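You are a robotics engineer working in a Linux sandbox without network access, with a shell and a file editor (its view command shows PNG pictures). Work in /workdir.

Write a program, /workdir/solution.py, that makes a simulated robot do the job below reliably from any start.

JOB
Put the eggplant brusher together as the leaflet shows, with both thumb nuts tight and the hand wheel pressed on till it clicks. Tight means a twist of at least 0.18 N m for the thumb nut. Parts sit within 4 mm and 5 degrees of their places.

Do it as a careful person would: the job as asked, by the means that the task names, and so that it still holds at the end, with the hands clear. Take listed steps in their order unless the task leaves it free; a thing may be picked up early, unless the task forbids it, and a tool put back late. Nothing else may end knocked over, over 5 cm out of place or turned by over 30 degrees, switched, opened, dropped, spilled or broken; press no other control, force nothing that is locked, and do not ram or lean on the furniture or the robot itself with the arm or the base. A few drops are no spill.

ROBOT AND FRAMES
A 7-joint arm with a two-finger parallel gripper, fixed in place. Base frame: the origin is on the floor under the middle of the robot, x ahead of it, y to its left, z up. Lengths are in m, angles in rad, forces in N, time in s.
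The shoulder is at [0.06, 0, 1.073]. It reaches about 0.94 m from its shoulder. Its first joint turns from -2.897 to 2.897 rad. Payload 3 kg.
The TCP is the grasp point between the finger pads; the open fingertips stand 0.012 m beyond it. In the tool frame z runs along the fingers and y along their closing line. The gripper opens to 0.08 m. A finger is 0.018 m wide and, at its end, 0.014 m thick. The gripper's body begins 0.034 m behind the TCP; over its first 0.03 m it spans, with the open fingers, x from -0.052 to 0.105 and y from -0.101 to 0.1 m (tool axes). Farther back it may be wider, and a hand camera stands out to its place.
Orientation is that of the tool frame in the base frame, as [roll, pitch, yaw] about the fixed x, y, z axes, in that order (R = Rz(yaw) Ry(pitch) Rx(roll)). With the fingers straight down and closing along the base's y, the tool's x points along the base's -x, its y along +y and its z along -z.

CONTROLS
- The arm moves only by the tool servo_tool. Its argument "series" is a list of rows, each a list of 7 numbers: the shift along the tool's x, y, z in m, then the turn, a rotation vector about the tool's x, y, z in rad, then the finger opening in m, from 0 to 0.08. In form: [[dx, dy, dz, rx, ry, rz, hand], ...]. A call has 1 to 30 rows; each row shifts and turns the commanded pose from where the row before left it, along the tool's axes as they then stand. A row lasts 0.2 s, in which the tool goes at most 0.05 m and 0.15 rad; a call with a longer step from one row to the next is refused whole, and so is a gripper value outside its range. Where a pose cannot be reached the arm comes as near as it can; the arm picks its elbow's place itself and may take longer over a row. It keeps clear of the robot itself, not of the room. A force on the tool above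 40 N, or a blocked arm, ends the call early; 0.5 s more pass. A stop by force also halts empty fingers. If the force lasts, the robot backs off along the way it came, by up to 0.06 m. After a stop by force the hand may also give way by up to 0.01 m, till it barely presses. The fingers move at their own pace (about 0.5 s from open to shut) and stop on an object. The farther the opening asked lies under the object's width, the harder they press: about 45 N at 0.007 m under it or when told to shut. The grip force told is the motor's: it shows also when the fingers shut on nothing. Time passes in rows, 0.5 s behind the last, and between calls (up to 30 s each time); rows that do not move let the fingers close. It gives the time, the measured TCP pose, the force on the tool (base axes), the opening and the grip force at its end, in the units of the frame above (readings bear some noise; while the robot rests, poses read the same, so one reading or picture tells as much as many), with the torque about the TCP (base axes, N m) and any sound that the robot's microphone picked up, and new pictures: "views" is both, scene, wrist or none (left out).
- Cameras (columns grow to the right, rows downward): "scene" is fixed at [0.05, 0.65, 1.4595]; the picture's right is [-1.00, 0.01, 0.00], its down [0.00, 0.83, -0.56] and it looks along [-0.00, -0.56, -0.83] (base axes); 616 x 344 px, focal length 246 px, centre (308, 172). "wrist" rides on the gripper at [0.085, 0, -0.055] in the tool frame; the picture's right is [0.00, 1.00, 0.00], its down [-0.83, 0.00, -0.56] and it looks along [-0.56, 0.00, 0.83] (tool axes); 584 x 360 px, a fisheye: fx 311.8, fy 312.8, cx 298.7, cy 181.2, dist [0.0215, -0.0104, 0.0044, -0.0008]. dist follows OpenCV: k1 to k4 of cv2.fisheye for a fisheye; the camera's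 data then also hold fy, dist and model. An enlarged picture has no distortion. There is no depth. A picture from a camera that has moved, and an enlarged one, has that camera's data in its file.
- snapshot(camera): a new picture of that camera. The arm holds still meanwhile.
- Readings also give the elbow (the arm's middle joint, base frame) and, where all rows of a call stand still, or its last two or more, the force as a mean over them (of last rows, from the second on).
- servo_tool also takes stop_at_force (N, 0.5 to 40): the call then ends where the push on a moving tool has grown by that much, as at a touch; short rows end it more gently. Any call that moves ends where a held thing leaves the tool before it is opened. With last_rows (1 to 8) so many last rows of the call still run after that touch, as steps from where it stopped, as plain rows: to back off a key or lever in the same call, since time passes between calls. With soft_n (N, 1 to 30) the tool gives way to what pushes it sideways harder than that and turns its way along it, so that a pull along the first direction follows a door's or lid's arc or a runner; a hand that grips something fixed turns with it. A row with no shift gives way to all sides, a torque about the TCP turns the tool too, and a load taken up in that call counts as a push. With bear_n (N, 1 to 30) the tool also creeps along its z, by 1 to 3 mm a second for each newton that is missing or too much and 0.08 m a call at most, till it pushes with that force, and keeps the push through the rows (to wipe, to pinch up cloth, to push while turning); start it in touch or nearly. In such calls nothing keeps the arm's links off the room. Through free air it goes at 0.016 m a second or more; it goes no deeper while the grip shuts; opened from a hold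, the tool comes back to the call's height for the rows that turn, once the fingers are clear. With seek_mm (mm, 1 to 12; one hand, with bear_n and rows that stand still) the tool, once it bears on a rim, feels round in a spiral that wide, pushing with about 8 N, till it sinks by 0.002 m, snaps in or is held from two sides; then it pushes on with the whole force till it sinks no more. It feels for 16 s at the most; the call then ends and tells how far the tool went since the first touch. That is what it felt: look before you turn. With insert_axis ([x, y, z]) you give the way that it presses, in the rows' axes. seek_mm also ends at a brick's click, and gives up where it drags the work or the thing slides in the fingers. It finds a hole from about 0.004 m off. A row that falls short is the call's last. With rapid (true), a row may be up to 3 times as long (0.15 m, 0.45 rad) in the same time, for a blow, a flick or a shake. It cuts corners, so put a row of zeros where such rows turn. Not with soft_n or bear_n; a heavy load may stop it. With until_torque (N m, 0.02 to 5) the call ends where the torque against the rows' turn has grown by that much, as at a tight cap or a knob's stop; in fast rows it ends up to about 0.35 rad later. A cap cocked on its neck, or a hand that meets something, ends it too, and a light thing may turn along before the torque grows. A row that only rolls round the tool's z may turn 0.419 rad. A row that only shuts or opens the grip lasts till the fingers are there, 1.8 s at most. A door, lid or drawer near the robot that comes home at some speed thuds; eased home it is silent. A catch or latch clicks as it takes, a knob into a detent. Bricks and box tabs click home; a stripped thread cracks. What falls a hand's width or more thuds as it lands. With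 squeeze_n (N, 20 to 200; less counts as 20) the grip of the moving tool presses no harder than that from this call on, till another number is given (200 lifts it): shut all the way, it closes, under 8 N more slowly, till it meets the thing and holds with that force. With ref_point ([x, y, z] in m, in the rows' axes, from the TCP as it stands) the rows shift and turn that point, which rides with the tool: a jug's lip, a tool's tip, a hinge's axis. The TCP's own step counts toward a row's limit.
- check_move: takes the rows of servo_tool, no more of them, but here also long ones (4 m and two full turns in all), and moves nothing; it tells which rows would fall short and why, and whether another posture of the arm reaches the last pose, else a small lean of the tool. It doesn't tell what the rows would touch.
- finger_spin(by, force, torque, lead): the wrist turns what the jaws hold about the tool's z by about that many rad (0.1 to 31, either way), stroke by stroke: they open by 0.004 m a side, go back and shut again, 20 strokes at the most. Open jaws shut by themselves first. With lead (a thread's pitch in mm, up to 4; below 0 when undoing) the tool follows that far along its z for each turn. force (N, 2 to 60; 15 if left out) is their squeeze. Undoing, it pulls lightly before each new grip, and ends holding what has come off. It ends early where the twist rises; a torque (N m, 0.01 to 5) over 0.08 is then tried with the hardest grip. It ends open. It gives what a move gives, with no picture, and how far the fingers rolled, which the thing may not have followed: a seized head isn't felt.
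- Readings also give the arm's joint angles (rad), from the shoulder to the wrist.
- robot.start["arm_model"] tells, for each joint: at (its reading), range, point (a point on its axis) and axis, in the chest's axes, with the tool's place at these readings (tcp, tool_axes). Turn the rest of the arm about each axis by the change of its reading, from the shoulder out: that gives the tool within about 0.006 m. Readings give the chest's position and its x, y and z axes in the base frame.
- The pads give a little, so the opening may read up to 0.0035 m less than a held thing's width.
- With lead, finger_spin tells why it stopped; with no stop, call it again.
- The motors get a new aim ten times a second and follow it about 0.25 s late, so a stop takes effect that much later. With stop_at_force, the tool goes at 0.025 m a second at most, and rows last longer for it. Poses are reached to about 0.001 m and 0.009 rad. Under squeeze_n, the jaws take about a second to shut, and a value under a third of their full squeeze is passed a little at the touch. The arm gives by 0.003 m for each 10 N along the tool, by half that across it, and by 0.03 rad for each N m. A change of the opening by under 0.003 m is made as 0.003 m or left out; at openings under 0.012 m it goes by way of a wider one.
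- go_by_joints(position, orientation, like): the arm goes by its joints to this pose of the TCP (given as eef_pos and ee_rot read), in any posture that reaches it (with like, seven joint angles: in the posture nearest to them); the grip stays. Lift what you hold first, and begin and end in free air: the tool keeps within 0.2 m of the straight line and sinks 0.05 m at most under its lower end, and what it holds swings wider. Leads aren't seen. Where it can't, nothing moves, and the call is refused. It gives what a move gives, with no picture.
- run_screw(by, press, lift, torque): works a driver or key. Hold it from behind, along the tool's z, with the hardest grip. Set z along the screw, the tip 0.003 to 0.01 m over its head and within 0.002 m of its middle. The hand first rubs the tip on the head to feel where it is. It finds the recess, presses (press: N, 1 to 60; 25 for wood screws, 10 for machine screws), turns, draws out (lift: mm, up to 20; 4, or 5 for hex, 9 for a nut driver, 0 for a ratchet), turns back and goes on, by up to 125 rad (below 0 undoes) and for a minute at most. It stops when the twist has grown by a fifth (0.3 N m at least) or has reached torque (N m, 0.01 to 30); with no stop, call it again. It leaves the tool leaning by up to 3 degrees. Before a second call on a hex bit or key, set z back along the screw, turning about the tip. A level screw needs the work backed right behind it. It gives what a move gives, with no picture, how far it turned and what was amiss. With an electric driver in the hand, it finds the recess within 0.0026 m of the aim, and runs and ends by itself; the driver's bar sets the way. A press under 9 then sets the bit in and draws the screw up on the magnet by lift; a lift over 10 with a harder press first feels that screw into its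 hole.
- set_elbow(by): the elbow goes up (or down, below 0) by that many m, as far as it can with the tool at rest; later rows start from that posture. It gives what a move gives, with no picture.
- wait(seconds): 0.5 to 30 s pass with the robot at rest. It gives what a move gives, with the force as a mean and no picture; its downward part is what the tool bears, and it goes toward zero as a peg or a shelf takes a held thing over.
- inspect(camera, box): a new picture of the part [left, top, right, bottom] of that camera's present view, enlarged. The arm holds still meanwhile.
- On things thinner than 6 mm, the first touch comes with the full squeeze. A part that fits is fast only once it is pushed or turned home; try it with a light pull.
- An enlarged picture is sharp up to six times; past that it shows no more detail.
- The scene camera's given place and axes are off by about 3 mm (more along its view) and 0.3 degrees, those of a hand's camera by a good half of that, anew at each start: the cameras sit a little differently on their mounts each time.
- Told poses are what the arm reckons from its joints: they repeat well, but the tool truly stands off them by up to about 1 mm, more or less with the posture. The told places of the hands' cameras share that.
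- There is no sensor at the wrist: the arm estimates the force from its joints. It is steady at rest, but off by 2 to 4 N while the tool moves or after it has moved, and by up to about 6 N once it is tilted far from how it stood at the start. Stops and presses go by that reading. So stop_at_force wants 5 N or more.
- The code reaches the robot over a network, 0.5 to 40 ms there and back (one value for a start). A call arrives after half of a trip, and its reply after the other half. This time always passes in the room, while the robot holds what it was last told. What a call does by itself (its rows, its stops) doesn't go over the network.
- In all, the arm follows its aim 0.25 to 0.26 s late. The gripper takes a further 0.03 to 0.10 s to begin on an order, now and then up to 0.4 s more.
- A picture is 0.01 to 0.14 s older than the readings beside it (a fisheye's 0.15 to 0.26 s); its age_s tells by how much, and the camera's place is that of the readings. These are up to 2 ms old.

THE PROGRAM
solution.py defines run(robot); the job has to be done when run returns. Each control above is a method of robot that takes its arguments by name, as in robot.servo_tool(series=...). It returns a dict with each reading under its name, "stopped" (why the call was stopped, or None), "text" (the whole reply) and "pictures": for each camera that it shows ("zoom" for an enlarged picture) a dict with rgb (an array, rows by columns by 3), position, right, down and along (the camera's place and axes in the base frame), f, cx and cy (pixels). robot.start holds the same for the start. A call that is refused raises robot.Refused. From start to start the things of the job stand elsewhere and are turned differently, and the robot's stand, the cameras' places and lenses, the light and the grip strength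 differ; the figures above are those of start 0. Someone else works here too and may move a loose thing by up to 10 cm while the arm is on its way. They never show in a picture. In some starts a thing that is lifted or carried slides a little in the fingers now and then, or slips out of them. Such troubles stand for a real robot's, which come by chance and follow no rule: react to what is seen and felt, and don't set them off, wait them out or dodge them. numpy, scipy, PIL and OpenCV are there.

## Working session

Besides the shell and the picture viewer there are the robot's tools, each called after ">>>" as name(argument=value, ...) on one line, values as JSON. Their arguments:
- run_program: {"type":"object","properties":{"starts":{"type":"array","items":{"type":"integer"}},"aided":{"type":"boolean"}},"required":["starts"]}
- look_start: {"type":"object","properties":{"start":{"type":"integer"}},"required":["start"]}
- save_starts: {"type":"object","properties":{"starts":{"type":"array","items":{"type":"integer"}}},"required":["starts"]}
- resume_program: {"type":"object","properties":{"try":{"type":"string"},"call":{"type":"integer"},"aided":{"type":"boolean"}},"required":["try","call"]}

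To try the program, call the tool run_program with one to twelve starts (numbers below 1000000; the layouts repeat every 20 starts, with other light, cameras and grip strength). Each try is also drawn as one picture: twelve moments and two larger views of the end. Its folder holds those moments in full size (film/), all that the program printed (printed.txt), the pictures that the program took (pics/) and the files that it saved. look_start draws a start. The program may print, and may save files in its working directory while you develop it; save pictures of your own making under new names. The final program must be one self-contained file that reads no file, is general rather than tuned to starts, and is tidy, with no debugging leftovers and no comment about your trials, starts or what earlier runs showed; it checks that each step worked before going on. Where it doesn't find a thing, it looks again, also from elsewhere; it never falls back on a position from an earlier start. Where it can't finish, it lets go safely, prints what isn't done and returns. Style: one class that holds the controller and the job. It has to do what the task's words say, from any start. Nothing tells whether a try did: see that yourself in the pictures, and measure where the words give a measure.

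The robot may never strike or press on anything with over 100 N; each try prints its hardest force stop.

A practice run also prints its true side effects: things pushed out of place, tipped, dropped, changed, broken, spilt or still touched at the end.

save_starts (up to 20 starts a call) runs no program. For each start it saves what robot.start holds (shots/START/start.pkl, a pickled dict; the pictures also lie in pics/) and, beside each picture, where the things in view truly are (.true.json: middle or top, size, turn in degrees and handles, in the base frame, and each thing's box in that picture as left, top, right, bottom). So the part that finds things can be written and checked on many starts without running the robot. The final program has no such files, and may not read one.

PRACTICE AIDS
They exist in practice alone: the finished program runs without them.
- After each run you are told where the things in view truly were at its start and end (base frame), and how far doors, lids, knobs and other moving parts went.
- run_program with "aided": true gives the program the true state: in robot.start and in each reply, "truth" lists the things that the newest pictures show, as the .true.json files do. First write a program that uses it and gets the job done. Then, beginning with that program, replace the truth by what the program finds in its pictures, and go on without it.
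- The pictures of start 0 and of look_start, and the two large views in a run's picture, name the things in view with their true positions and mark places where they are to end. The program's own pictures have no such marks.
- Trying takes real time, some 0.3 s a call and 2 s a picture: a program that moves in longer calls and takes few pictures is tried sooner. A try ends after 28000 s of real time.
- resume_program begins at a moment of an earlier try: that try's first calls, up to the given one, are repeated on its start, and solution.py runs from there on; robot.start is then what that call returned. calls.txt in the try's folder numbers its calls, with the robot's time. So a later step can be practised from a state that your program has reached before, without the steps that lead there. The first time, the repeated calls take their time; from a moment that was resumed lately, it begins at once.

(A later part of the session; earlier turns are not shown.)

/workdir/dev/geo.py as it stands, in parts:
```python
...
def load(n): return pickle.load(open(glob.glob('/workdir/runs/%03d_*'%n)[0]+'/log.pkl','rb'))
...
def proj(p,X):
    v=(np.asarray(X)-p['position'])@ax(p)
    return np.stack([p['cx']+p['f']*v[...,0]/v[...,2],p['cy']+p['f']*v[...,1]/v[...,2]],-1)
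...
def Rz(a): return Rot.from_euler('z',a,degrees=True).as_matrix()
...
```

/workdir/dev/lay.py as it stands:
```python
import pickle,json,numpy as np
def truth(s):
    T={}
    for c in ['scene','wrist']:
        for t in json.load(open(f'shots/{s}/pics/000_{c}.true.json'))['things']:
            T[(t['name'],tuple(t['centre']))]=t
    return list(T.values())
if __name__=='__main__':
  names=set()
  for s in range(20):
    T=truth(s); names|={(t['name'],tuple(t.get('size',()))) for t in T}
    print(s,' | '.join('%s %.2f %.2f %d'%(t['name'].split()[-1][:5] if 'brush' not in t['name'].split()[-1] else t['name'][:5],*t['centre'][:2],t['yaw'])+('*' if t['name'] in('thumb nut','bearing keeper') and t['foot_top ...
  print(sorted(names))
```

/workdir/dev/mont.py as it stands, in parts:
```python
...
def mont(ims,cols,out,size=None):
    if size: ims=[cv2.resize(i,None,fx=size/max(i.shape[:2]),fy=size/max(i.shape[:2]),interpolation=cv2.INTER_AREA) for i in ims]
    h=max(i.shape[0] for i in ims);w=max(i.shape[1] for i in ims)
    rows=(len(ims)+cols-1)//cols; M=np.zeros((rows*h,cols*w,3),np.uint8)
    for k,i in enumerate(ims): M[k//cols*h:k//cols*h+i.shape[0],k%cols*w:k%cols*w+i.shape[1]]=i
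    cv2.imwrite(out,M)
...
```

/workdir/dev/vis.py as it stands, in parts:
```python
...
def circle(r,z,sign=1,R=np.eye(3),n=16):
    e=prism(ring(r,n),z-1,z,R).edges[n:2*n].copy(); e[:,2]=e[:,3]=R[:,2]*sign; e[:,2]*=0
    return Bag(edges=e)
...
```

```bash
cd /workdir; cat dev/vis.py; cat dev/m5.py | head -60; cat dev/mont.py; cat dev/m6.py
```

```text
import numpy as np, cv2
from types import SimpleNamespace as Bag
from scipy.spatial.transform import Rotation
MM=1e-3
def turn(v): return Rotation.from_rotvec(v).as_matrix()
def pose(p=(0,0,0),R=None):
    T=np.eye(4); T[:3,3]=p
    if R is not None: T[:3,:3]=R
    return T
def apply(T,X): return np.asarray(X)@T[:3,:3].T+T[:3,3]
def unit(v): return v/np.maximum(np.linalg.norm(v,axis=-1,keepdims=True),1e-12)
ALONG_X=np.array([[0,0,1.],[1,0,0],[0,1,0]])
def prism(outline,z0,z1,R=np.eye(3)):
    p=np.array(outline,float); n=len(p); nxt=np.roll(np.arange(n),-1)
    lo=np.c_[p,np.full(n,z0)]*MM@R.T; hi=np.c_[p,np.full(n,z1)]*MM@R.T
    up=np.tile(R[:,2],(n,1)); side=unit(np.cross(lo[nxt]-lo,up))
    normals=np.vstack([side,-up[:1],up[:1]]); offs=(normals*np.vstack([lo,lo[:1],hi[:1]])).sum(1)
    edges=np.concatenate([np.stack([lo,lo[nxt],side,-up],1),np.stack([hi,hi[nxt],side,up],1),np.stack([lo[nxt],hi[nxt],side,side[nxt]],1)])
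    return Bag(corners=np.vstack([lo,hi]),normals=normals,offs=offs,edges=edges)
def box(x0,x1,y0,y1,z0,z1):
    x0,x1=sorted((x0,x1));y0,y1=sorted((y0,y1))
    return prism([(x0,y0),(x1,y0),(x1,y1),(x0,y1)],z0,z1)
def ring(r,n,c=(0,0)):
    a=np.arange(n)*2*np.pi/n; return np.c_[c[0]+r*np.cos(a),c[1]+r*np.sin(a)]
def depth_in(s,X): return (s.offs-X@s.normals.T).min(-1)
def shape(solids,spacing,marks=()):
    rows=[];eid=[];E=[]
    for s in solids+list(marks):
        for a,b,n1,n2 in s.edges:
            n=max(1,int(np.linalg.norm(b-a)/(spacing*MM))); P=a+(np.arange(n)[:,None]+0.5)/n*(b-a)
            for o in solids:
                if o is not s and not any(s is m for m in marks): P=P[depth_in(o,P)<-0.4*MM]
            rows+=[(p,unit(b-a),n1,n2) for p in P]; eid+=[len(E)]*len(P); E.append((a,b))
    r=np.array(rows)
    return Bag(solids=solids,points=r[:,0],tangents=r[:,1],n1=r[:,2],n2=r[:,3],sharp=(r[:,2]*r[:,3]).sum(1)<0.7,eid=np.array(eid),E=E)
def circle(r,z,sign=1,R=np.eye(3),n=16):
    e=prism(ring(r,n),z-1,z,R).edges[n:2*n].copy(); e[:,2]=e[:,3]=R[:,2]*sign; e[:,2]*=0
    return Bag(edges=e)
def hidden(solids,X,eye):
    d=eye-X; L=np.linalg.norm(d,axis=1); d=d/L[:,None]; out=np.zeros(len(X),bool)
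    for s in solids:
        den=d@s.normals.T; num=s.offs-0.15*MM-X@s.normals.T
        t=num/np.where(np.abs(den)<1e-9,1e-9,den)
        t0=np.maximum(np.where(den<=-1e-9,t,-1).max(1),0); t1=np.minimum(np.where(den>-1e-9,t,9).min(1),L)
        out|=t1>t0
    return out
def mkview(p,mount=np.zeros(6)):
    told=pose(p['position'],Rotation.from_matrix(np.array([p['right'],p['down'],p['along']]).T).as_matrix())
    g=cv2.GaussianBlur(np.sqrt(p['rgb'].astype(np.float32)+4),(0,0),0.8)
    return Bag(told=told,T=told@pose(mount[:3],turn(mount[3:])),f=p['f'],c=np.array([p['cx'],p['cy']])-0.5,rgb=p['rgb'],g=g)
def project(v,X):
    q=(X-v.T[:3,3])@v.T[:3,:3]; return v.c+v.f*q[...,:2]/np.maximum(q[...,2:],1e-3)
def visible(v,sh,T,others=()):
    eye=apply(np.linalg.inv(T),v.T[:3,3]); d=unit(eye-sh.points)
    a=(d*sh.n1).sum(1); b=(d*sh.n2).sum(1)
    idx=np.flatnonzero(np.where(sh.sharp,np.maximum(a,b)>0.02,a*b<0))
    idx=idx[~hidden(sh.solids,sh.points[idx],eye)]
    for so,To in others:
        Ti=np.linalg.inv(To); idx=idx[~hidden(so,apply(Ti@T,sh.points[idx]),apply(Ti,v.T[:3,3]))]
    return idx
def match(v,sh,T,idx,reach):
    X=apply(T,sh.points[idx]); u=project(v,X); t=project(v,X+sh.tangents[idx]@T[:3,:3].T*MM)-u
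    h,w=v.g.shape[:2]; ok=(u[:,0]>3)&(u[:,0]<w-4)&(u[:,1]>3)&(u[:,1]<h-4)
    idx,X,u,t=idx[ok],X[ok],u[ok],unit(t[ok]); n=np.c_[-t[:,1],t[:,0]]
    if len(X)==0: return None
    k=int(np.ceil(reach))+2; s=np.arange(-k,k+1)
    prof=0
    for o in(-1.5,0,1.5):
        q=(u[:,None]+s[None,:,None]*n[:,None]+o*t[:,None]).astype(np.float32)
        prof=prof+cv2.remap(v.g,q[...,0],q[...,1],cv2.INTER_LINEAR,borderMode=cv2.BORDER_REPLICATE)/3
    g=np.linalg.norm(prof[:,2:]-prof[:,:-2],axis=2)
    a,b,c=g[:,:-2],g[:,1:-1],g[:,2:]; s=s[2:-2]
    sc=np.where((b>=a)&(b>c),np.minimum(b,1.5)*np.exp(-0.5*(s/reach)**2),0); j=sc.argmax(1); i=np.arange(len(j))
    a,b,c=a[i,j],b[i,j],c[i,j]
    off=s[j]+np.clip(0.5*(a-c)/np.minimum(a-2*b+c,-1e-6),-0.5,0.5)
    q=(X-v.T[:3,3])@v.T[:3,:3]
    G=(np.c_[n,-(n*q[:,:2]).sum(1)/q[:,2]]*(v.f/q[:,2:]))@v.T[:3,:3].T
    return Bag(idx=idx,X=X,u=u,n=n,off=off,strength=np.where(sc[i,j]>0,np.clip((b-0.15)/0.5,0,1),0),G=G)
def fit(views,sh,T,sigma,reaches=(10,6,4,3,2,2),mount=None,others=()):
    T0=T.copy(); T=T.copy(); W=1/np.array(sigma,float)**2
    for reach in reaches:
        ms=[match(v,sh,T,visible(v,sh,T,others),reach) for v in views]
        J=[];r=[];w=[]
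        for v,m in zip(views,ms):
            if m is None: continue
            M=v.T[:3,:3]
            J.append(np.c_[m.G,np.cross(m.X-T[:3,3],m.G),-m.G@M,-np.cross(m.X-v.T[:3,3],m.G)@M]); r.append(m.off); w.append(m.strength)
        J=np.vstack(J);r=np.concatenate(r);w=np.concatenate(w)
        e=np.r_[T[:3,3]-T0[:3,3],Rotation.from_matrix(T[:3,:3]@T0[:3,:3].T).as_rotvec()]; P=W
        if mount is None: J=J[:,:6]
        else: e=np.r_[e,mount]; P=np.r_[W,1/np.array([2e-3,2e-3,3e-3,3e-3,3e-3,3e-3])**2]
        d=np.zeros(J.shape[1])
        for sc in(reach,reach/2,reach/3,reach/4):
            ww=w/(1+((r-J@d)/sc)**2)**2/4
            d=np.linalg.solve(J.T@(J*ww[:,None])+np.diag(P),J.T@(ww*r)-P*e)
        T=pose(T[:3,3]+d[:3],turn(d[3:6])@T[:3,:3])
        if mount is not None:
            mount+=d[6:]
            for v in views: v.T=v.told@pose(mount[:3],turn(mount[3:]))
    res=r-J@d
    return T,float(np.mean(w*(np.abs(res)<1.2))),ms
def draw(v,sh,T,others=(),scale=1):
    im=cv2.resize(np.ascontiguousarray(v.rgb[:,:,::-1]),None,fx=scale,fy=scale,interpolation=cv2.INTER_CUBIC)
    for u in (project(v,apply(T,sh.points[visible(v,sh,T,others)]))+0.5)*scale-0.5: cv2.circle(im,(int(u[0]*16),int(u[1]*16)),12,(255,0,255),-1,cv2.LINE_AA,4)
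    return im
def report(views,sh,T,reach=5,thr=0.15,others=()):
    ms=[match(v,sh,T,visible(v,sh,T,others),reach) for v in views]; ms=[m for m in ms if m]
    idx=np.concatenate([m.idx for m in ms]);G=np.vstack([m.G for m in ms])@T[:3,:3];off=np.concatenate([m.off for m in ms]);w=np.concatenate([m.strength for m in ms])
    for k,(a,b) in enumerate(sh.E):
        i=sh.eid[idx]==k
        if w[i].sum()<8: continue
        d=np.zeros(3)
        for sc in(3,2,1,0.7):
            ww=w[i]/(1+((off[i]-G[i]@d)/sc)**2)**2; d=np.linalg.solve(G[i].T@(G[i]*ww[:,None])+np.eye(3)*3e5,G[i].T@(ww*off[i]))
        if np.linalg.norm(d)>thr*MM: print(' '.join(('%.1f%+.2f'%(a[j]/MM,d[j]/MM) if abs(a[j]-b[j])<1e-6 else '[%.0f:%.0f]'%(a[j]/MM,b[j]/MM)).ljust(12) for j in range(3)),int(ww.sum()))
from geo import load,rect,Rz
from vis import *
from mont import mont
def frame_solids():
    S=[box(-96,96,-70,70,0,10)]
    for s in(1,-1):
        S+=[box(s*78,s*96,-70,55.5,10,55),box(s*78,s*96,55.5,70,10,30),box(s*84,s*96,55.5,64.5,30,74),box(s*78,s*96,64.5,70,30,74)]
        S+=[box(s*78,s*96,a,b,55,74) for a,b in((-70,-35.7),(-22.3,22.3),(35.7,55.5))]
        S+=[box(s*93,s*96,y-6.7,y+6.7,55,74) for y in (-29,29) if (s,y)!=(1,-29)]
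        S+=[prism(ring(3,12,(s*87,0)),74,102)]
    return S
if __name__=='__main__':
  sh=shape(frame_solids(),2)
  L=load(9)
  for ks in (range(4),range(4,8),range(8)):
    V=[mkview(L[k]['pic']) for k in ks]; m=np.zeros(6)
    T,q,_=fit(V,sh,pose([0.667,-0.16,0.74],Rz(-95)),[.01,.01,1e-5,1e-5,1e-5,.1],(14,10,8,6,4,3,2,2),m)
    print(T[:3,3],np.degrees(np.arctan2(T[1,0],T[0,0])),q,np.round(m*1000,2))
  for v in V+[mkview(load(5)[k]['pic'],m) for k in range(7,13)]:
    T1,q,_=fit([v],sh,T,[.005,.005,.005,.01,.01,.02],(10,8,6,4,3,2,2)); print(np.round((apply(T1,[0,0,.074])-apply(T,[0,0,.074]))*1000,2),np.round(Rotation.from_matrix(T1[:3,:3]@T[:3,:3].T).as_rotvec()*1000,1),round(q,2))
  report(V,sh,T,4,0.35)
  mont([draw(v,sh,T) for v in V[2:8]],3,'../v/a.png')
import pickle,cv2,numpy as np,sys,glob
def last(): return sorted(glob.glob('runs/*_start*'),key=lambda s:int(s.split('/')[1].split('_')[0]))[-1]
def mont(ims,cols,out,size=None):
    if size: ims=[cv2.resize(i,None,fx=size/max(i.shape[:2]),fy=size/max(i.shape[:2]),interpolation=cv2.INTER_AREA) for i in ims]
    h=max(i.shape[0] for i in ims);w=max(i.shape[1] for i in ims)
    rows=(len(ims)+cols-1)//cols; M=np.zeros((rows*h,cols*w,3),np.uint8)
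    for k,i in enumerate(ims): M[k//cols*h:k//cols*h+i.shape[0],k%cols*w:k%cols*w+i.shape[1]]=i
    cv2.imwrite(out,M)
if __name__=='__main__':
    run=last() if sys.argv[1]=='-' else glob.glob('runs/%s_*'%sys.argv[1])[0]
    L=pickle.load(open(run+'/log.pkl','rb'))
    ims=[]
    for k,l in enumerate(L):
        if any(l['name'].startswith(p) for p in sys.argv[2].split(',')):
            im=np.ascontiguousarray(l['pic']['rgb'][:,:,::-1])
            if 'flip' in sys.argv: im=np.ascontiguousarray(im[::-1,::-1])
            cv2.putText(im,'%d %s'%(k,l['name']),(3,15),0,0.5,(0,0,255),1); ims.append(im)
    mont(ims,int(sys.argv[3]),sys.argv[4])
from geo import *
from mont import mont
ims=[]
for n in range(11,21):
    L=load(n); ims+=[l['pic']['rgb'][:,:,::-1] for l in L if l['name'] in('wide','tile')]
mont(ims,6,'v/a.png',330)
```

```bash
cd /workdir; cat dev/feas.py; cat dev/e1.py
```

```text
import sys,itertools,time; sys.path.insert(0,'dev')
from vis import *
from lay import truth
D=np.radians
def rz(a): return turn([0,0,a])
def ry(a): return turn([0,a,0])
def rx(a): return turn([a,0,0])
DOWN=np.diag([-1.,1,-1])
def blocks(*rows):
    r=np.array(rows,float).reshape(-1,3,2)*MM
    return r.mean(2),np.abs(r[...,1]-r[...,0])/2
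def hand_blocks(gap):
    g=gap/MM/2; rows=[(-20,20,-102,102,-115,-35),(-53,-20,-17,17,-90,-45),(20,75,-7,7,-105,-68),(72,111,-16,16,-92,-48),(-45,45,-45,45,-170,-95)]
    for s in(1,-1): rows+=[(-9,9,s*g,s*(g+14),-10,10),(-10,10,s*(g+4),s*(g+21),-20,-10),(-11,11,s*(g+8),s*(g+27),-36,-20)]
    return blocks(*rows)
BULK={'frame':[(-96,96,-70,70,0,15),(78,96,-70,70,0,74),(-96,-78,-70,70,0,74),(84,90,-3,3,74,102),(-90,-84,-3,3,74,102)],
'pan':[(-71,71,-45,45,0,22)],'short':[(-75,75,-21,21,-12,12),(-75,75,-12,12,-21,21),(-92,92,-5,5,-5,5)],'drive':[(-75,75,-21,21,-12,12),(-75,75,-12,12,-21,21),(-92,123,-7,7,-7,7)],
'keeper':[(-9,9,-45,45,0,20)],'nut':[(-12,12,-12,12,0,16)],'wheel':[(0,19,-25,25,-25,27)],'guard':[(-83,83,-3,3,0,85)],'board':[(-165,165,-47,47,0,8),(-15,95,23,39,0,24)],'rest':[(-58,58,-75,75,0,13)]}
def obst(items):
    C=[];R=[];H=[]
    for k,T in items:
        c,h=blocks(*BULK[k]); C+=list(apply(T,c));H+=list(h);R+=[T[:3,:3]]*len(c)
    C.append([0,0,0.64]);H.append([2,2,0.1]);R.append(np.eye(3))
    return np.array(C),np.array(R),np.array(H)
def clearance(Ts,hb,ob):
    C,Rb,H=ob; c,h=hb; Ra=Ts[:,:3,:3]
    R=np.einsum('nji,mjk->nmki',Ra,Rb)
    E=np.broadcast_to(np.eye(3),R.shape)
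    X=np.cross(E[:,:,:,None],R[:,:,None]).reshape(*R.shape[:2],9,3)
    L=unit(np.concatenate([E,R,X],2))
    t=np.einsum('nji,nmj->nmi',Ra,C[None]-Ts[:,None,:3,3])
    sep=np.abs((L*t[:,:,None]).sum(-1)[...,None]-L@c.T)-np.abs(L)@h.T-(np.abs(L@R.transpose(0,1,3,2))*H[None,:,None]).sum(-1)[...,None]
    sep=np.where((np.abs(L).sum(-1)>0.5)[...,None],sep,-1)
    return sep.max(2).min((1,2))
SH=np.array([0.06,0,1.073])
def reach(Ts):
    z=Ts[:,:3,2]; F=Ts[:,:3,3]-0.207*z-SH; e=unit(F-z*(F*z).sum(1,keepdims=True))
    q7=np.arctan2((np.cross(e,-Ts[:,:3,0])*z).sum(1),(e*-Ts[:,:3,0]).sum(1)); q7=(q7+0.785+np.pi)%(2*np.pi)-np.pi
    return 0.7194-np.linalg.norm(F-0.088*e,axis=1), 2.86-np.abs(q7)
def G(p,yaw,tilt,roll=0): return pose(np.array(p)*MM,rz(D(yaw))@rx(D(roll))@ry(D(tilt))@DOWN)
P=itertools.product; TI=(0,10,-10,20,-20,30,-30,45,-45,60,-60)
FAM={'pan':([(G((x,s*44,z),y,t),abs(t)+abs(x)/3) for x,s,z,y,t in P((0,20,-20,40,-40),(1,-1),(17,19),(0,180),TI)],0.016),
'short':([(G((x,0,4),y,t),abs(t)+abs(x)/2) for x,y,t in P((0,20,-20),(0,180),TI)],0.052),
'keeper':([(G((0,x,17),y,t),abs(t)+abs(x)) for x,y,t in P((0,12,-12,24,-24,36,-36),(90,270),TI)],0.03),
'nut':([(G((0,0,z),y,t),abs(t)*3+z-14) for z,y,t in P((14,19),range(15,360,30),TI)],0.036),
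'wheel':([(G((10,0,3),y,t),abs(t)) for y,t in P((0,180),TI)],0.066),
'guard':([(G((x,0,75),y,t),abs(t)+abs(x)/3) for x,y,t in P((0,30,-30,60,-60),(0,180),TI)],0.02)}
FAM['drive']=FAM['short']
def goal(k,s):
    M=lambda p,a=0:pose(np.array(p)*MM,rz(D(a)))
    return {'pan':[M((0,0,10),a) for a in(0,180)],'short':[M((0,29,60),a) for a in(0,180)],'drive':[M((0,-29,60))],'keeper':[M((s*87,0,66),a) for a in(0,180)],'nut':[M((s*87,0,86),a) for a in range(0,360,90)],'wheel':[M((107.5,-29,60))],'guard':[M((0,60,30),a) for a in(0,180)]}[k]
def world(s):
    W=[]
    for t in truth(s):
        if 'size' not in t: continue
        n=t['name']; c=np.array(t['centre']); a=D(t['yaw']); low=c-[0,0,t['size'][2]/2]
        if n.endswith('brush'): R=rz(a+np.pi/2); W.append([n[:5],pose(c-R[:,0]*(0.0155 if n[0]=='d' else 0),R)])
        elif n=='hand wheel': R=rz(a+np.pi/2); W.append(['wheel',pose(c-R[:,0]*0.0095,R)])
        elif n.split()[-1] in('frame','pan','keeper','nut','guard'): W.append([n.split()[-1],pose(low,rz(a))])
    g=[T for k,T in W if k=='guard'][0]; W.append(['board',g@pose([-0.022,-0.031,-0.008])])
    return W
if __name__=='__main__':
  for s in range(20):
    W=world(s); F=[T for k,T in W if k=='frame'][0]; out=[]; done=set()
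    for k,side in(('pan',0),('drive',0),('short',0),('keeper',1),('keeper',-1),('nut',1),('nut',-1),('wheel',0),('guard',0)):
        i=[i for i,w in enumerate(W) if w[0]==k and i not in done][0]; done.add(i)
        g=np.array([x for x,_ in FAM[k][0]]); cost=np.array([x for _,x in FAM[k][0]],float)
        ob=obst([w for j,w in enumerate(W) if j!=i])
        pk=W[i][1]@g; c1=clearance(pk,hand_blocks(FAM[k][1]),ob); r1,j1=reach(pk); ok=(c1>0.0008)&(r1>0.005)&(j1>0.05)
        best=None; rb=-1
        for gl in goal(k,side):
            pl=F@gl@g; c2=clearance(pl,hand_blocks(FAM[k][1]-0.009),ob); r2,j2=reach(pl); o2=ok&(c2>0.0002)&(j2>0.05)
            if o2.any(): rb=max(rb,r2[o2].max())
            o2&=r2>0.005
            if o2.any():
                n=np.where(o2,cost,1e9).argmin()
                if best is None or cost[n]<best[0]: best=(cost[n],min(r1[n],r2[n]))
        out.append('%s:%s'%(k[:3],('%d/%d'%(best[0],best[1]*1000) if best else ('NOPLACE(%d)'%(rb*1000) if ok.any() else 'NOPICK'))))
        W[i][1]=F@goal(k,side)[0]
    print(s,' '.join(o.ljust(10) for o in out))
def run(robot):
    b=B(robot); D=np.radians; seen={}
    def note(r):
        for t in r.get('truth') or []:
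            if 'size' in t: seen[(t['name'],tuple(t['centre']))]=t
    note(robot.start)
    def view(name,X,psi,elev,dist,half,off=9):
        R=down(psi,D(55.74+off-elev)); e=D(elev)
        p=np.array(X)-dist*np.array([np.cos(psi)*np.cos(e),np.sin(psi)*np.cos(e),-np.sin(e)])-R@np.array([0.085,0,-0.055])
        try: b.jump(p,R)
        except robot.Refused as ex: return
        b.last=robot.wait(seconds=0.5); note(b.zat(name,X,half))
    p=b.pose()[0]; az=np.arctan2(p[1],p[0]-0.06)
    view('wide',[0.06+0.65*np.cos(az),0.65*np.sin(az),0.74],az,68,0.62,0.42)
    c=np.array([t for t in seen.values() if t['name']=='brusher frame'][0]['centre']); az=np.arctan2(c[1],c[0]-0.06)
    f=np.array([np.cos(az),np.sin(az),0]); l=np.array([-f[1],f[0],0]); c[2]=0.75
    for s in(0.16,-0.13): view('tile',c-0.09*f+s*l,az,75,0.42,0.2)
    for t in list(seen.values()):
        n=t['name'].split()[-1]
        if n in('nut','keeper','pan','wheel'):
            X=np.array(t['centre']); a=np.arctan2(X[1],X[0]-0.06)
            view(n,X,a+(D(90) if n!='pan' else 0),65,0.23 if n!='pan' else 0.27,{'nut':0.035,'keeper':0.065,'pan':0.1,'wheel':0.05}[n],0)
    b.log.append(dict(name='truth',truth=list(seen.values()))); b.save()
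```

```bash
cd /workdir; cat dev/geo.py dev/lay.py; cat > dev/m6.py <<'E'
import glob,pickle
from mont import mont
ims=[]
for f in sorted(glob.glob('runs/011_*/log.pkl')):
    L=pickle.load(open(f,'rb')); ims+=[l['pic']['rgb'][:,:,::-1] for l in L if l['name'] in('wide','tile')]
mont(ims,6,'v/a.png',330)
E
python3 dev/m6.py
```

```text
import numpy as np,cv2,pickle,glob
from scipy.spatial.transform import Rotation as Rot
def load(n): return pickle.load(open(glob.glob('/workdir/runs/%03d_*'%n)[0]+'/log.pkl','rb'))
def ax(p): return np.array([p['right'],p['down'],p['along']]).T
def proj(p,X):
    v=(np.asarray(X)-p['position'])@ax(p)
    return np.stack([p['cx']+p['f']*v[...,0]/v[...,2],p['cy']+p['f']*v[...,1]/v[...,2]],-1)
def ray(p,u):
    d=ax(p)@np.array([(u[0]-p['cx'])/p['f'],(u[1]-p['cy'])/p['f'],1]); return d/np.linalg.norm(d)
def tri(obs):
    A=np.zeros((3,3));b=np.zeros(3)
    for p,u in obs:
        d=ray(p,u);M=np.eye(3)-np.outer(d,d);A+=M;b+=M@p['position']
    X=np.linalg.solve(A,b); return X,[np.round(proj(p,X)-u,1) for p,u in obs]
def onz(p,u,z):
    d=ray(p,u); return p['position']+d*(z-p['position'][2])/d[2]
def Rz(a): return Rot.from_euler('z',a,degrees=True).as_matrix()
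def rect(p,o,ex,ey,xr,yr,res,grid=10):
    xs=np.arange(xr[0],xr[1],res);ys=np.arange(yr[1],yr[0],-res)
    X=np.array(o)+(xs[None,:,None]*np.array(ex)+ys[:,None,None]*np.array(ey))/1000
    u=proj(p,X).astype(np.float32)-0.5
    im=cv2.remap(np.ascontiguousarray(p['rgb'][:,:,::-1]),u[...,0],u[...,1],cv2.INTER_CUBIC)
    o=im.copy()
    for x in range(int(np.ceil(xr[0]/grid))*grid,int(xr[1])+1,grid):
        c=int(round((x-xr[0])/res));cv2.line(o,(c,0),(c,im.shape[0]),(0,0,255),1);cv2.putText(im,str(x),(c+2,12),0,0.4,(0,255,255),1)
    for y in range(int(np.ceil(yr[0]/grid))*grid,int(yr[1])+1,grid):
        c=int(round((yr[1]-y)/res));cv2.line(o,(0,c),(im.shape[1],c),(0,0,255),1);cv2.putText(im,str(y),(2,c-2),0,0.4,(0,255,255),1)
    return cv2.addWeighted(im,0.75,o,0.25,0)
import pickle,json,numpy as np
def truth(s):
    T={}
    for c in ['scene','wrist']:
        for t in json.load(open(f'shots/{s}/pics/000_{c}.true.json'))['things']:
            T[(t['name'],tuple(t['centre']))]=t
    return list(T.values())
if __name__=='__main__':
  names=set()
  for s in range(20):
    T=truth(s); names|={(t['name'],tuple(t.get('size',()))) for t in T}
    print(s,' | '.join('%s %.2f %.2f %d'%(t['name'].split()[-1][:5] if 'brush' not in t['name'].split()[-1] else t['name'][:5],*t['centre'][:2],t['yaw'])+('*' if t['name'] in('thumb nut','bearing keeper') and t['foot_top_z'][0]>0.742 else '')+(' T%d'%t['tilt'] if t['tilt'] not in(0,90) else '') for t in T if t['name'].split()[-1] in('frame','pan','brush','keeper','guard','nut','wheel')))
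  print(sorted(names))
```

View /workdir/v/a.png

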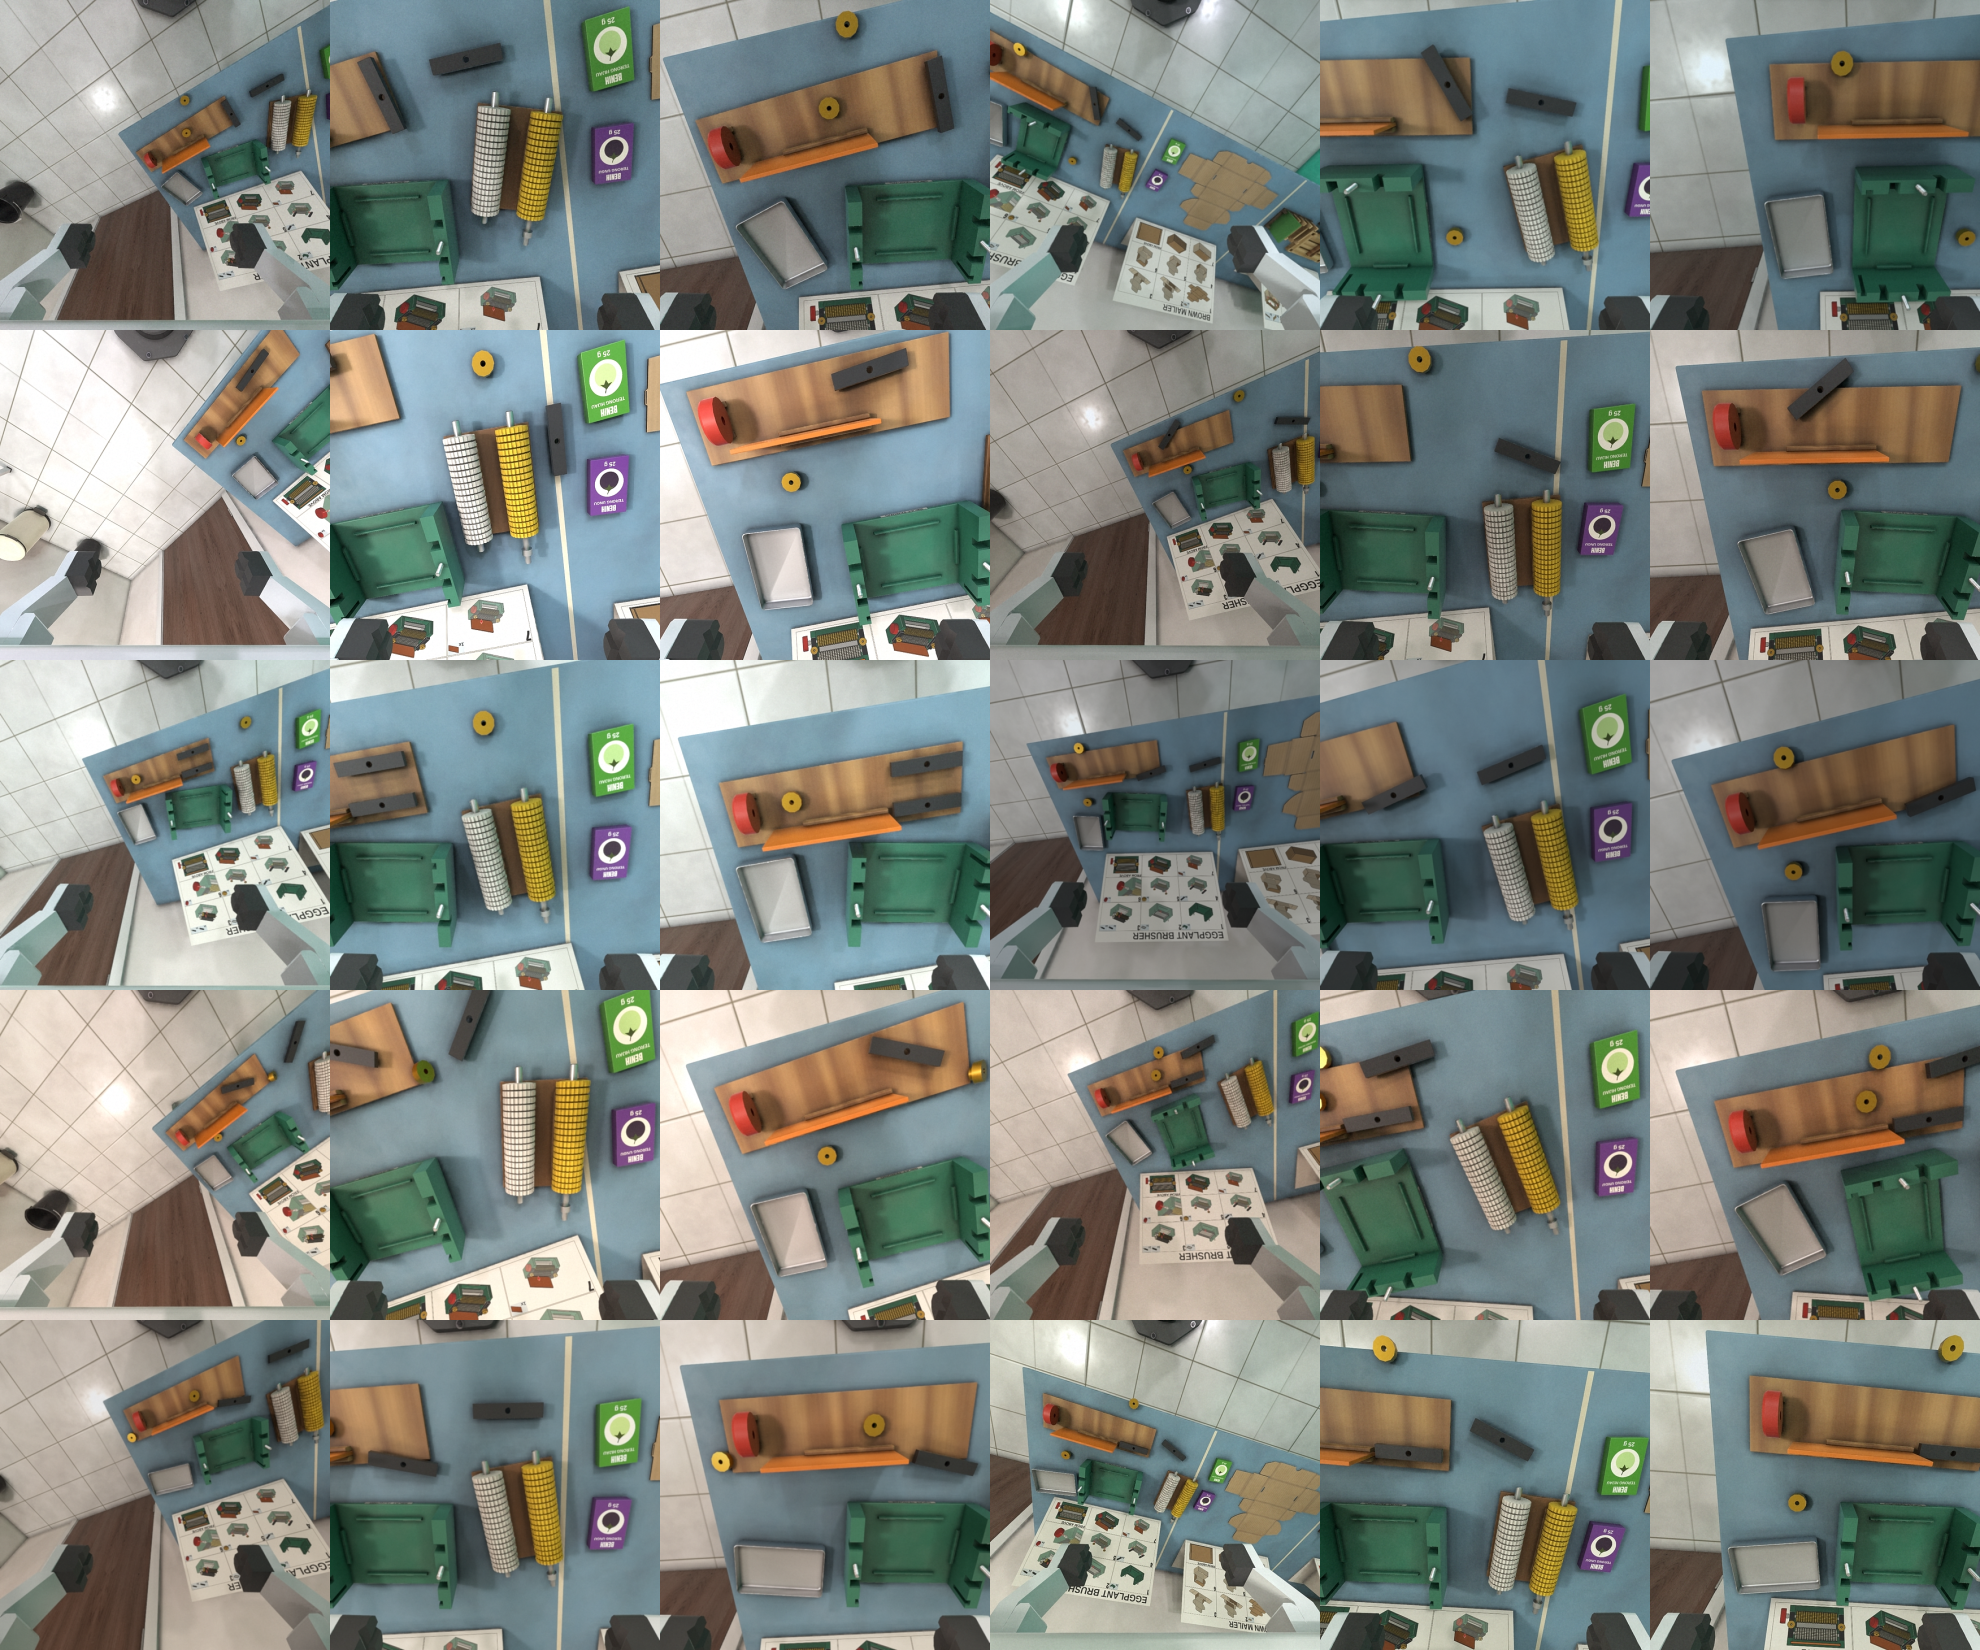

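```bash
cd /workdir; cat > dev/m6.py <<'E'
import glob,pickle
from mont import mont
ims=[]
for f in sorted(glob.glob('runs/011_*/log.pkl')):
    L=pickle.load(open(f,'rb')); 
    for n in ('nut','keeper','pan','wheel'):
        x=[l['pic']['rgb'][:,:,::-1] for l in L if l['name']==n]; k=2 if n in('nut','keeper') else 1
        ims+=(x+[ims[-1]*0 if ims else 0]*2)[:k]
mont(ims,12,'v/a.png',165)
for t in L[-1]['truth'][:40]:
    if t['name'] in('thumb nut','brusher frame') or 'leaflet' in t['name']: print(t)
print(sorted({t['name'] for t in L[-1]['truth']}))
E
python3 dev/m6.py
```

```text
{'name': 'brusher frame', 'centre': [0.537, 0.549, 0.791], 'size': [0.192, 0.14, 0.102], 'yaw': -43.0, 'tilt': 0, 'foot_top_z': [0.74, 0.842]}
{'name': 'thumb nut', 'centre': [0.333, 0.368, 0.748], 'size': [0.027, 0.027, 0.016], 'yaw': -72.0, 'tilt': 0, 'foot_top_z': [0.74, 0.756]}
{'name': 'thumb nut', 'centre': [0.607, 0.389, 0.748], 'size': [0.027, 0.027, 0.016], 'yaw': -116.0, 'tilt': 0, 'foot_top_z': [0.74, 0.756]}
{'name': 'brusher leaflet', 'centre': [0.682, 0.707, 0.873], 'size': [0.42, 0.193, 0.265], 'yaw': -45.0, 'tilt': 0, 'foot_top_z': [0.74, 1.005]}
['bearing keeper', 'brusher frame', 'brusher leaflet', 'dirt pan', 'drive brush', 'fittings board', 'hand wheel', 'roller rest', 'seed packet', 'short brush', 'splash guard', 'thumb nut']
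```

View /workdir/v/a.png

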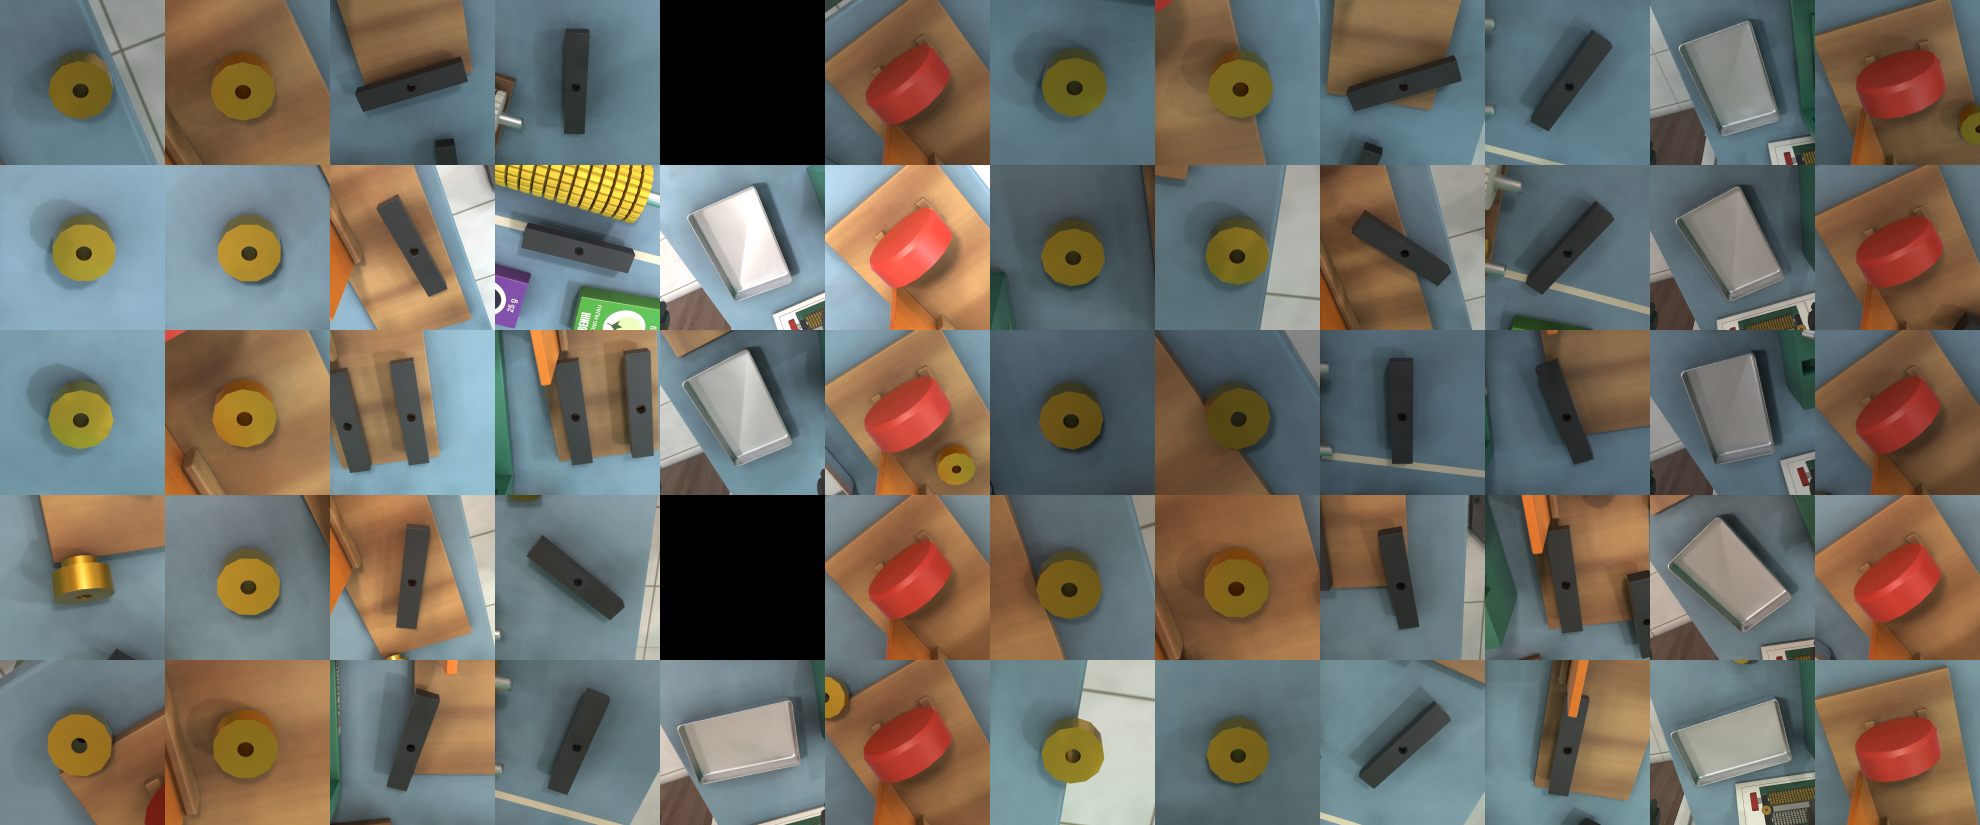

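```bash
cd /workdir; cat > dev/m7.py <<'E'
import glob,pickle,numpy as np,cv2
from geo import proj,Rz
from collections import defaultdict
S=defaultdict(list)
for f in sorted(glob.glob('runs/011_*/log.pkl')):
    L=pickle.load(open(f,'rb')); T=L[-1]['truth']
    for l in L[:-1]:
        if l['name']=='wide': continue
        p=l['pic']; im=cv2.GaussianBlur(p['rgb'].astype(np.float32),(0,0),1.2)
        blue=(im[...,2]>im[...,0]*1.15)&(im[...,1]>im[...,0]*1.08)&(im[...,2]>im[...,1]*0.95)
        if blue.mean()<0.03: continue
        b=np.median(im[blue],0); S['benchraw'].append(b)
        if l['name']=='tile': b0=b
        im=im/b0*np.array([0.33,0.45,0.54])
        S['bench']+=list(im[blue][::1500])
        for t in T:
            n=t['name']; c=np.array(t['centre']); R=Rz(t['yaw']); g=np.random.uniform(-1,1,(40,3))
            X={'thumb nut':np.c_[0.009*np.cos(g[:,0]*3),0.009*np.sin(g[:,0]*3),g[:,0]*0+0.008],'bearing keeper':g*[.005,.04,0]+[0,0,.01],'brusher frame':g*[.09,.06,0.03],'dirt pan':g*[.06,.035,0]+[0,0,0.005],'drive brush':g*[.012,.05,0]+[0,0,.012],'short brush':g*[.012,.06,0]+[0,0,.012],'hand wheel':g*[.015,.004,.015],'splash guard':g*[.07,0,.02]+[0,0,.02],'fittings board':g*[.15,.03,0]+[0,0,-0.01],'seed packet':g*[.02,.03,0]+[0,0,.009]}.get(n)
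            if X is None: continue
            u=(proj(p,c+X@R.T)).astype(int); u=u[(u>0).all(1)&(u<583).all(1)]
            S[n]+=list(im[u[:,1],u[:,0]])
print(np.percentile(S.pop('benchraw'),[0,50,100],axis=0))
import matplotlib; matplotlib.use('Agg'); import matplotlib.pyplot as plt
fig,ax=plt.subplots(1,2,figsize=(18,8))
for i,(k,v) in enumerate(S.items()):
    h=cv2.cvtColor(np.array(v,np.float32)[None],cv2.COLOR_RGB2HSV)[0]; h[:,0]=(h[:,0]+30)%360-30
    c=plt.cm.tab20(2*i%20+i//10); ax[0].scatter(h[:,0],h[:,1],s=2,color=c,label=k); ax[1].scatter(h[:,2],h[:,1],s=2,color=c)
ax[0].legend(markerscale=6); ax[0].set_xticks(range(-30,330,15)); ax[0].grid(); ax[1].grid(); plt.tight_layout(); plt.savefig('v/a.png',dpi=90)
E
python3 dev/m7.py
```

```text
[[ 65.60826111  79.806633    88.09593964]
 [100.29351044 121.83935547 130.64398193]
 [160.88165283 190.63641357 207.91217041]]Traceback (most recent call last):
  File "/workdir/dev/m7.py", line 23, in <module>
    import matplotlib; matplotlib.use('Agg'); import matplotlib.pyplot as plt
    ^^^^^^^^^^^^^^^^^
ModuleNotFoundError: No module named 'matplotlib'
```

View /workdir/v/a.png

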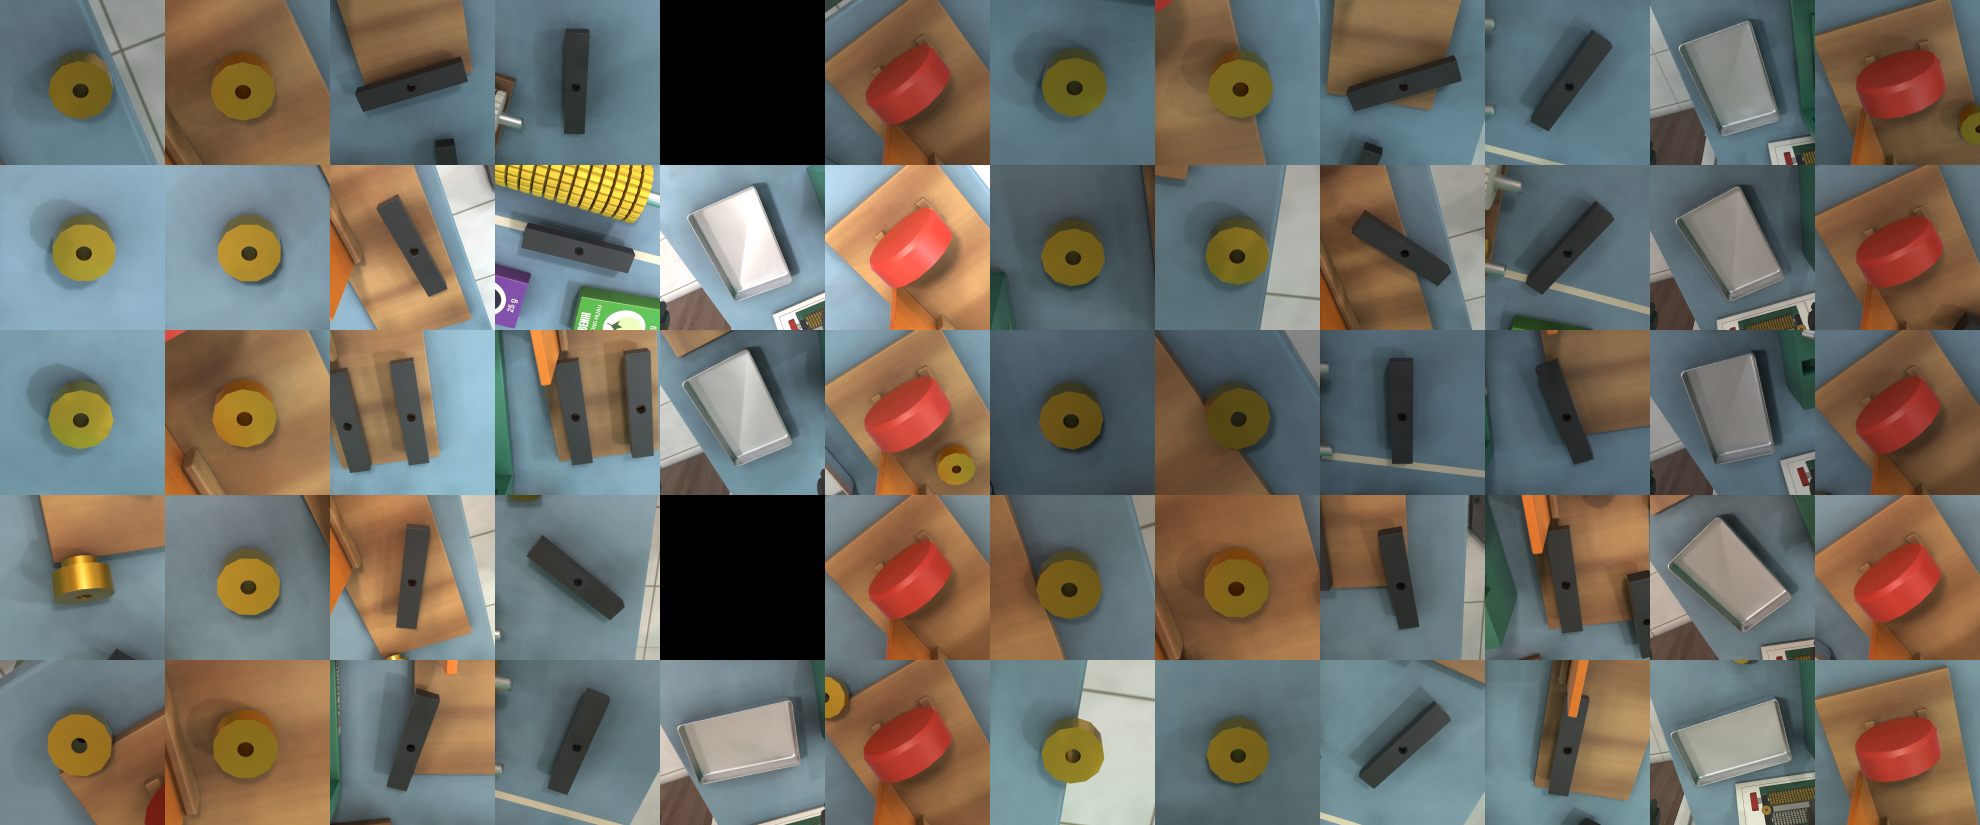

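```bash
cd /workdir; python3 - <<'E'
s=open('dev/m7.py').read()
s=s[:s.index('import matplotlib')]+'''
I=np.full((520,1500,3),255,np.uint8); C=[(255,0,0),(0,140,0),(0,0,255),(0,0,0),(255,0,255),(0,180,255),(200,200,0),(120,120,120),(0,80,140),(150,0,80),(0,255,0)]
for x in range(-30,240,15): cv2.line(I,(int((x+30)*3.6),0),(int((x+30)*3.6),500),(220,220,220)); cv2.putText(I,str(x),(int((x+30)*3.6),515),0,.4,0)
for y in range(10): cv2.line(I,(0,500-y*50),(1500,500-y*50),(220,220,220)); cv2.line(I,(1000+y*40,0),(1000+y*40,500),(220,220,220))
for i,(k,v) in enumerate(S.items()):
    h=cv2.cvtColor(np.array(v,np.float32)[None],cv2.COLOR_RGB2HSV)[0]; h[:,0]=(h[:,0]+30)%360
    for a,b,c in h[::max(1,len(h)//700)]:
        if a<270: cv2.circle(I,(int(a*3.6),int(500-b*500)),1,C[i],-1)
        cv2.circle(I,(int(1000+c*400),int(500-b*500)),1,C[i],-1)
    cv2.putText(I,k,(450,15+i*15),0,.5,C[i])
cv2.imwrite('v/a.png',I)
'''
open('dev/m7.py','w').write(s)
E
python3 dev/m7.py
```

```text
[[ 65.60826111  79.806633    88.09593964]
 [100.29351044 121.83935547 130.64398193]
 [160.88165283 190.63641357 207.91217041]]
```

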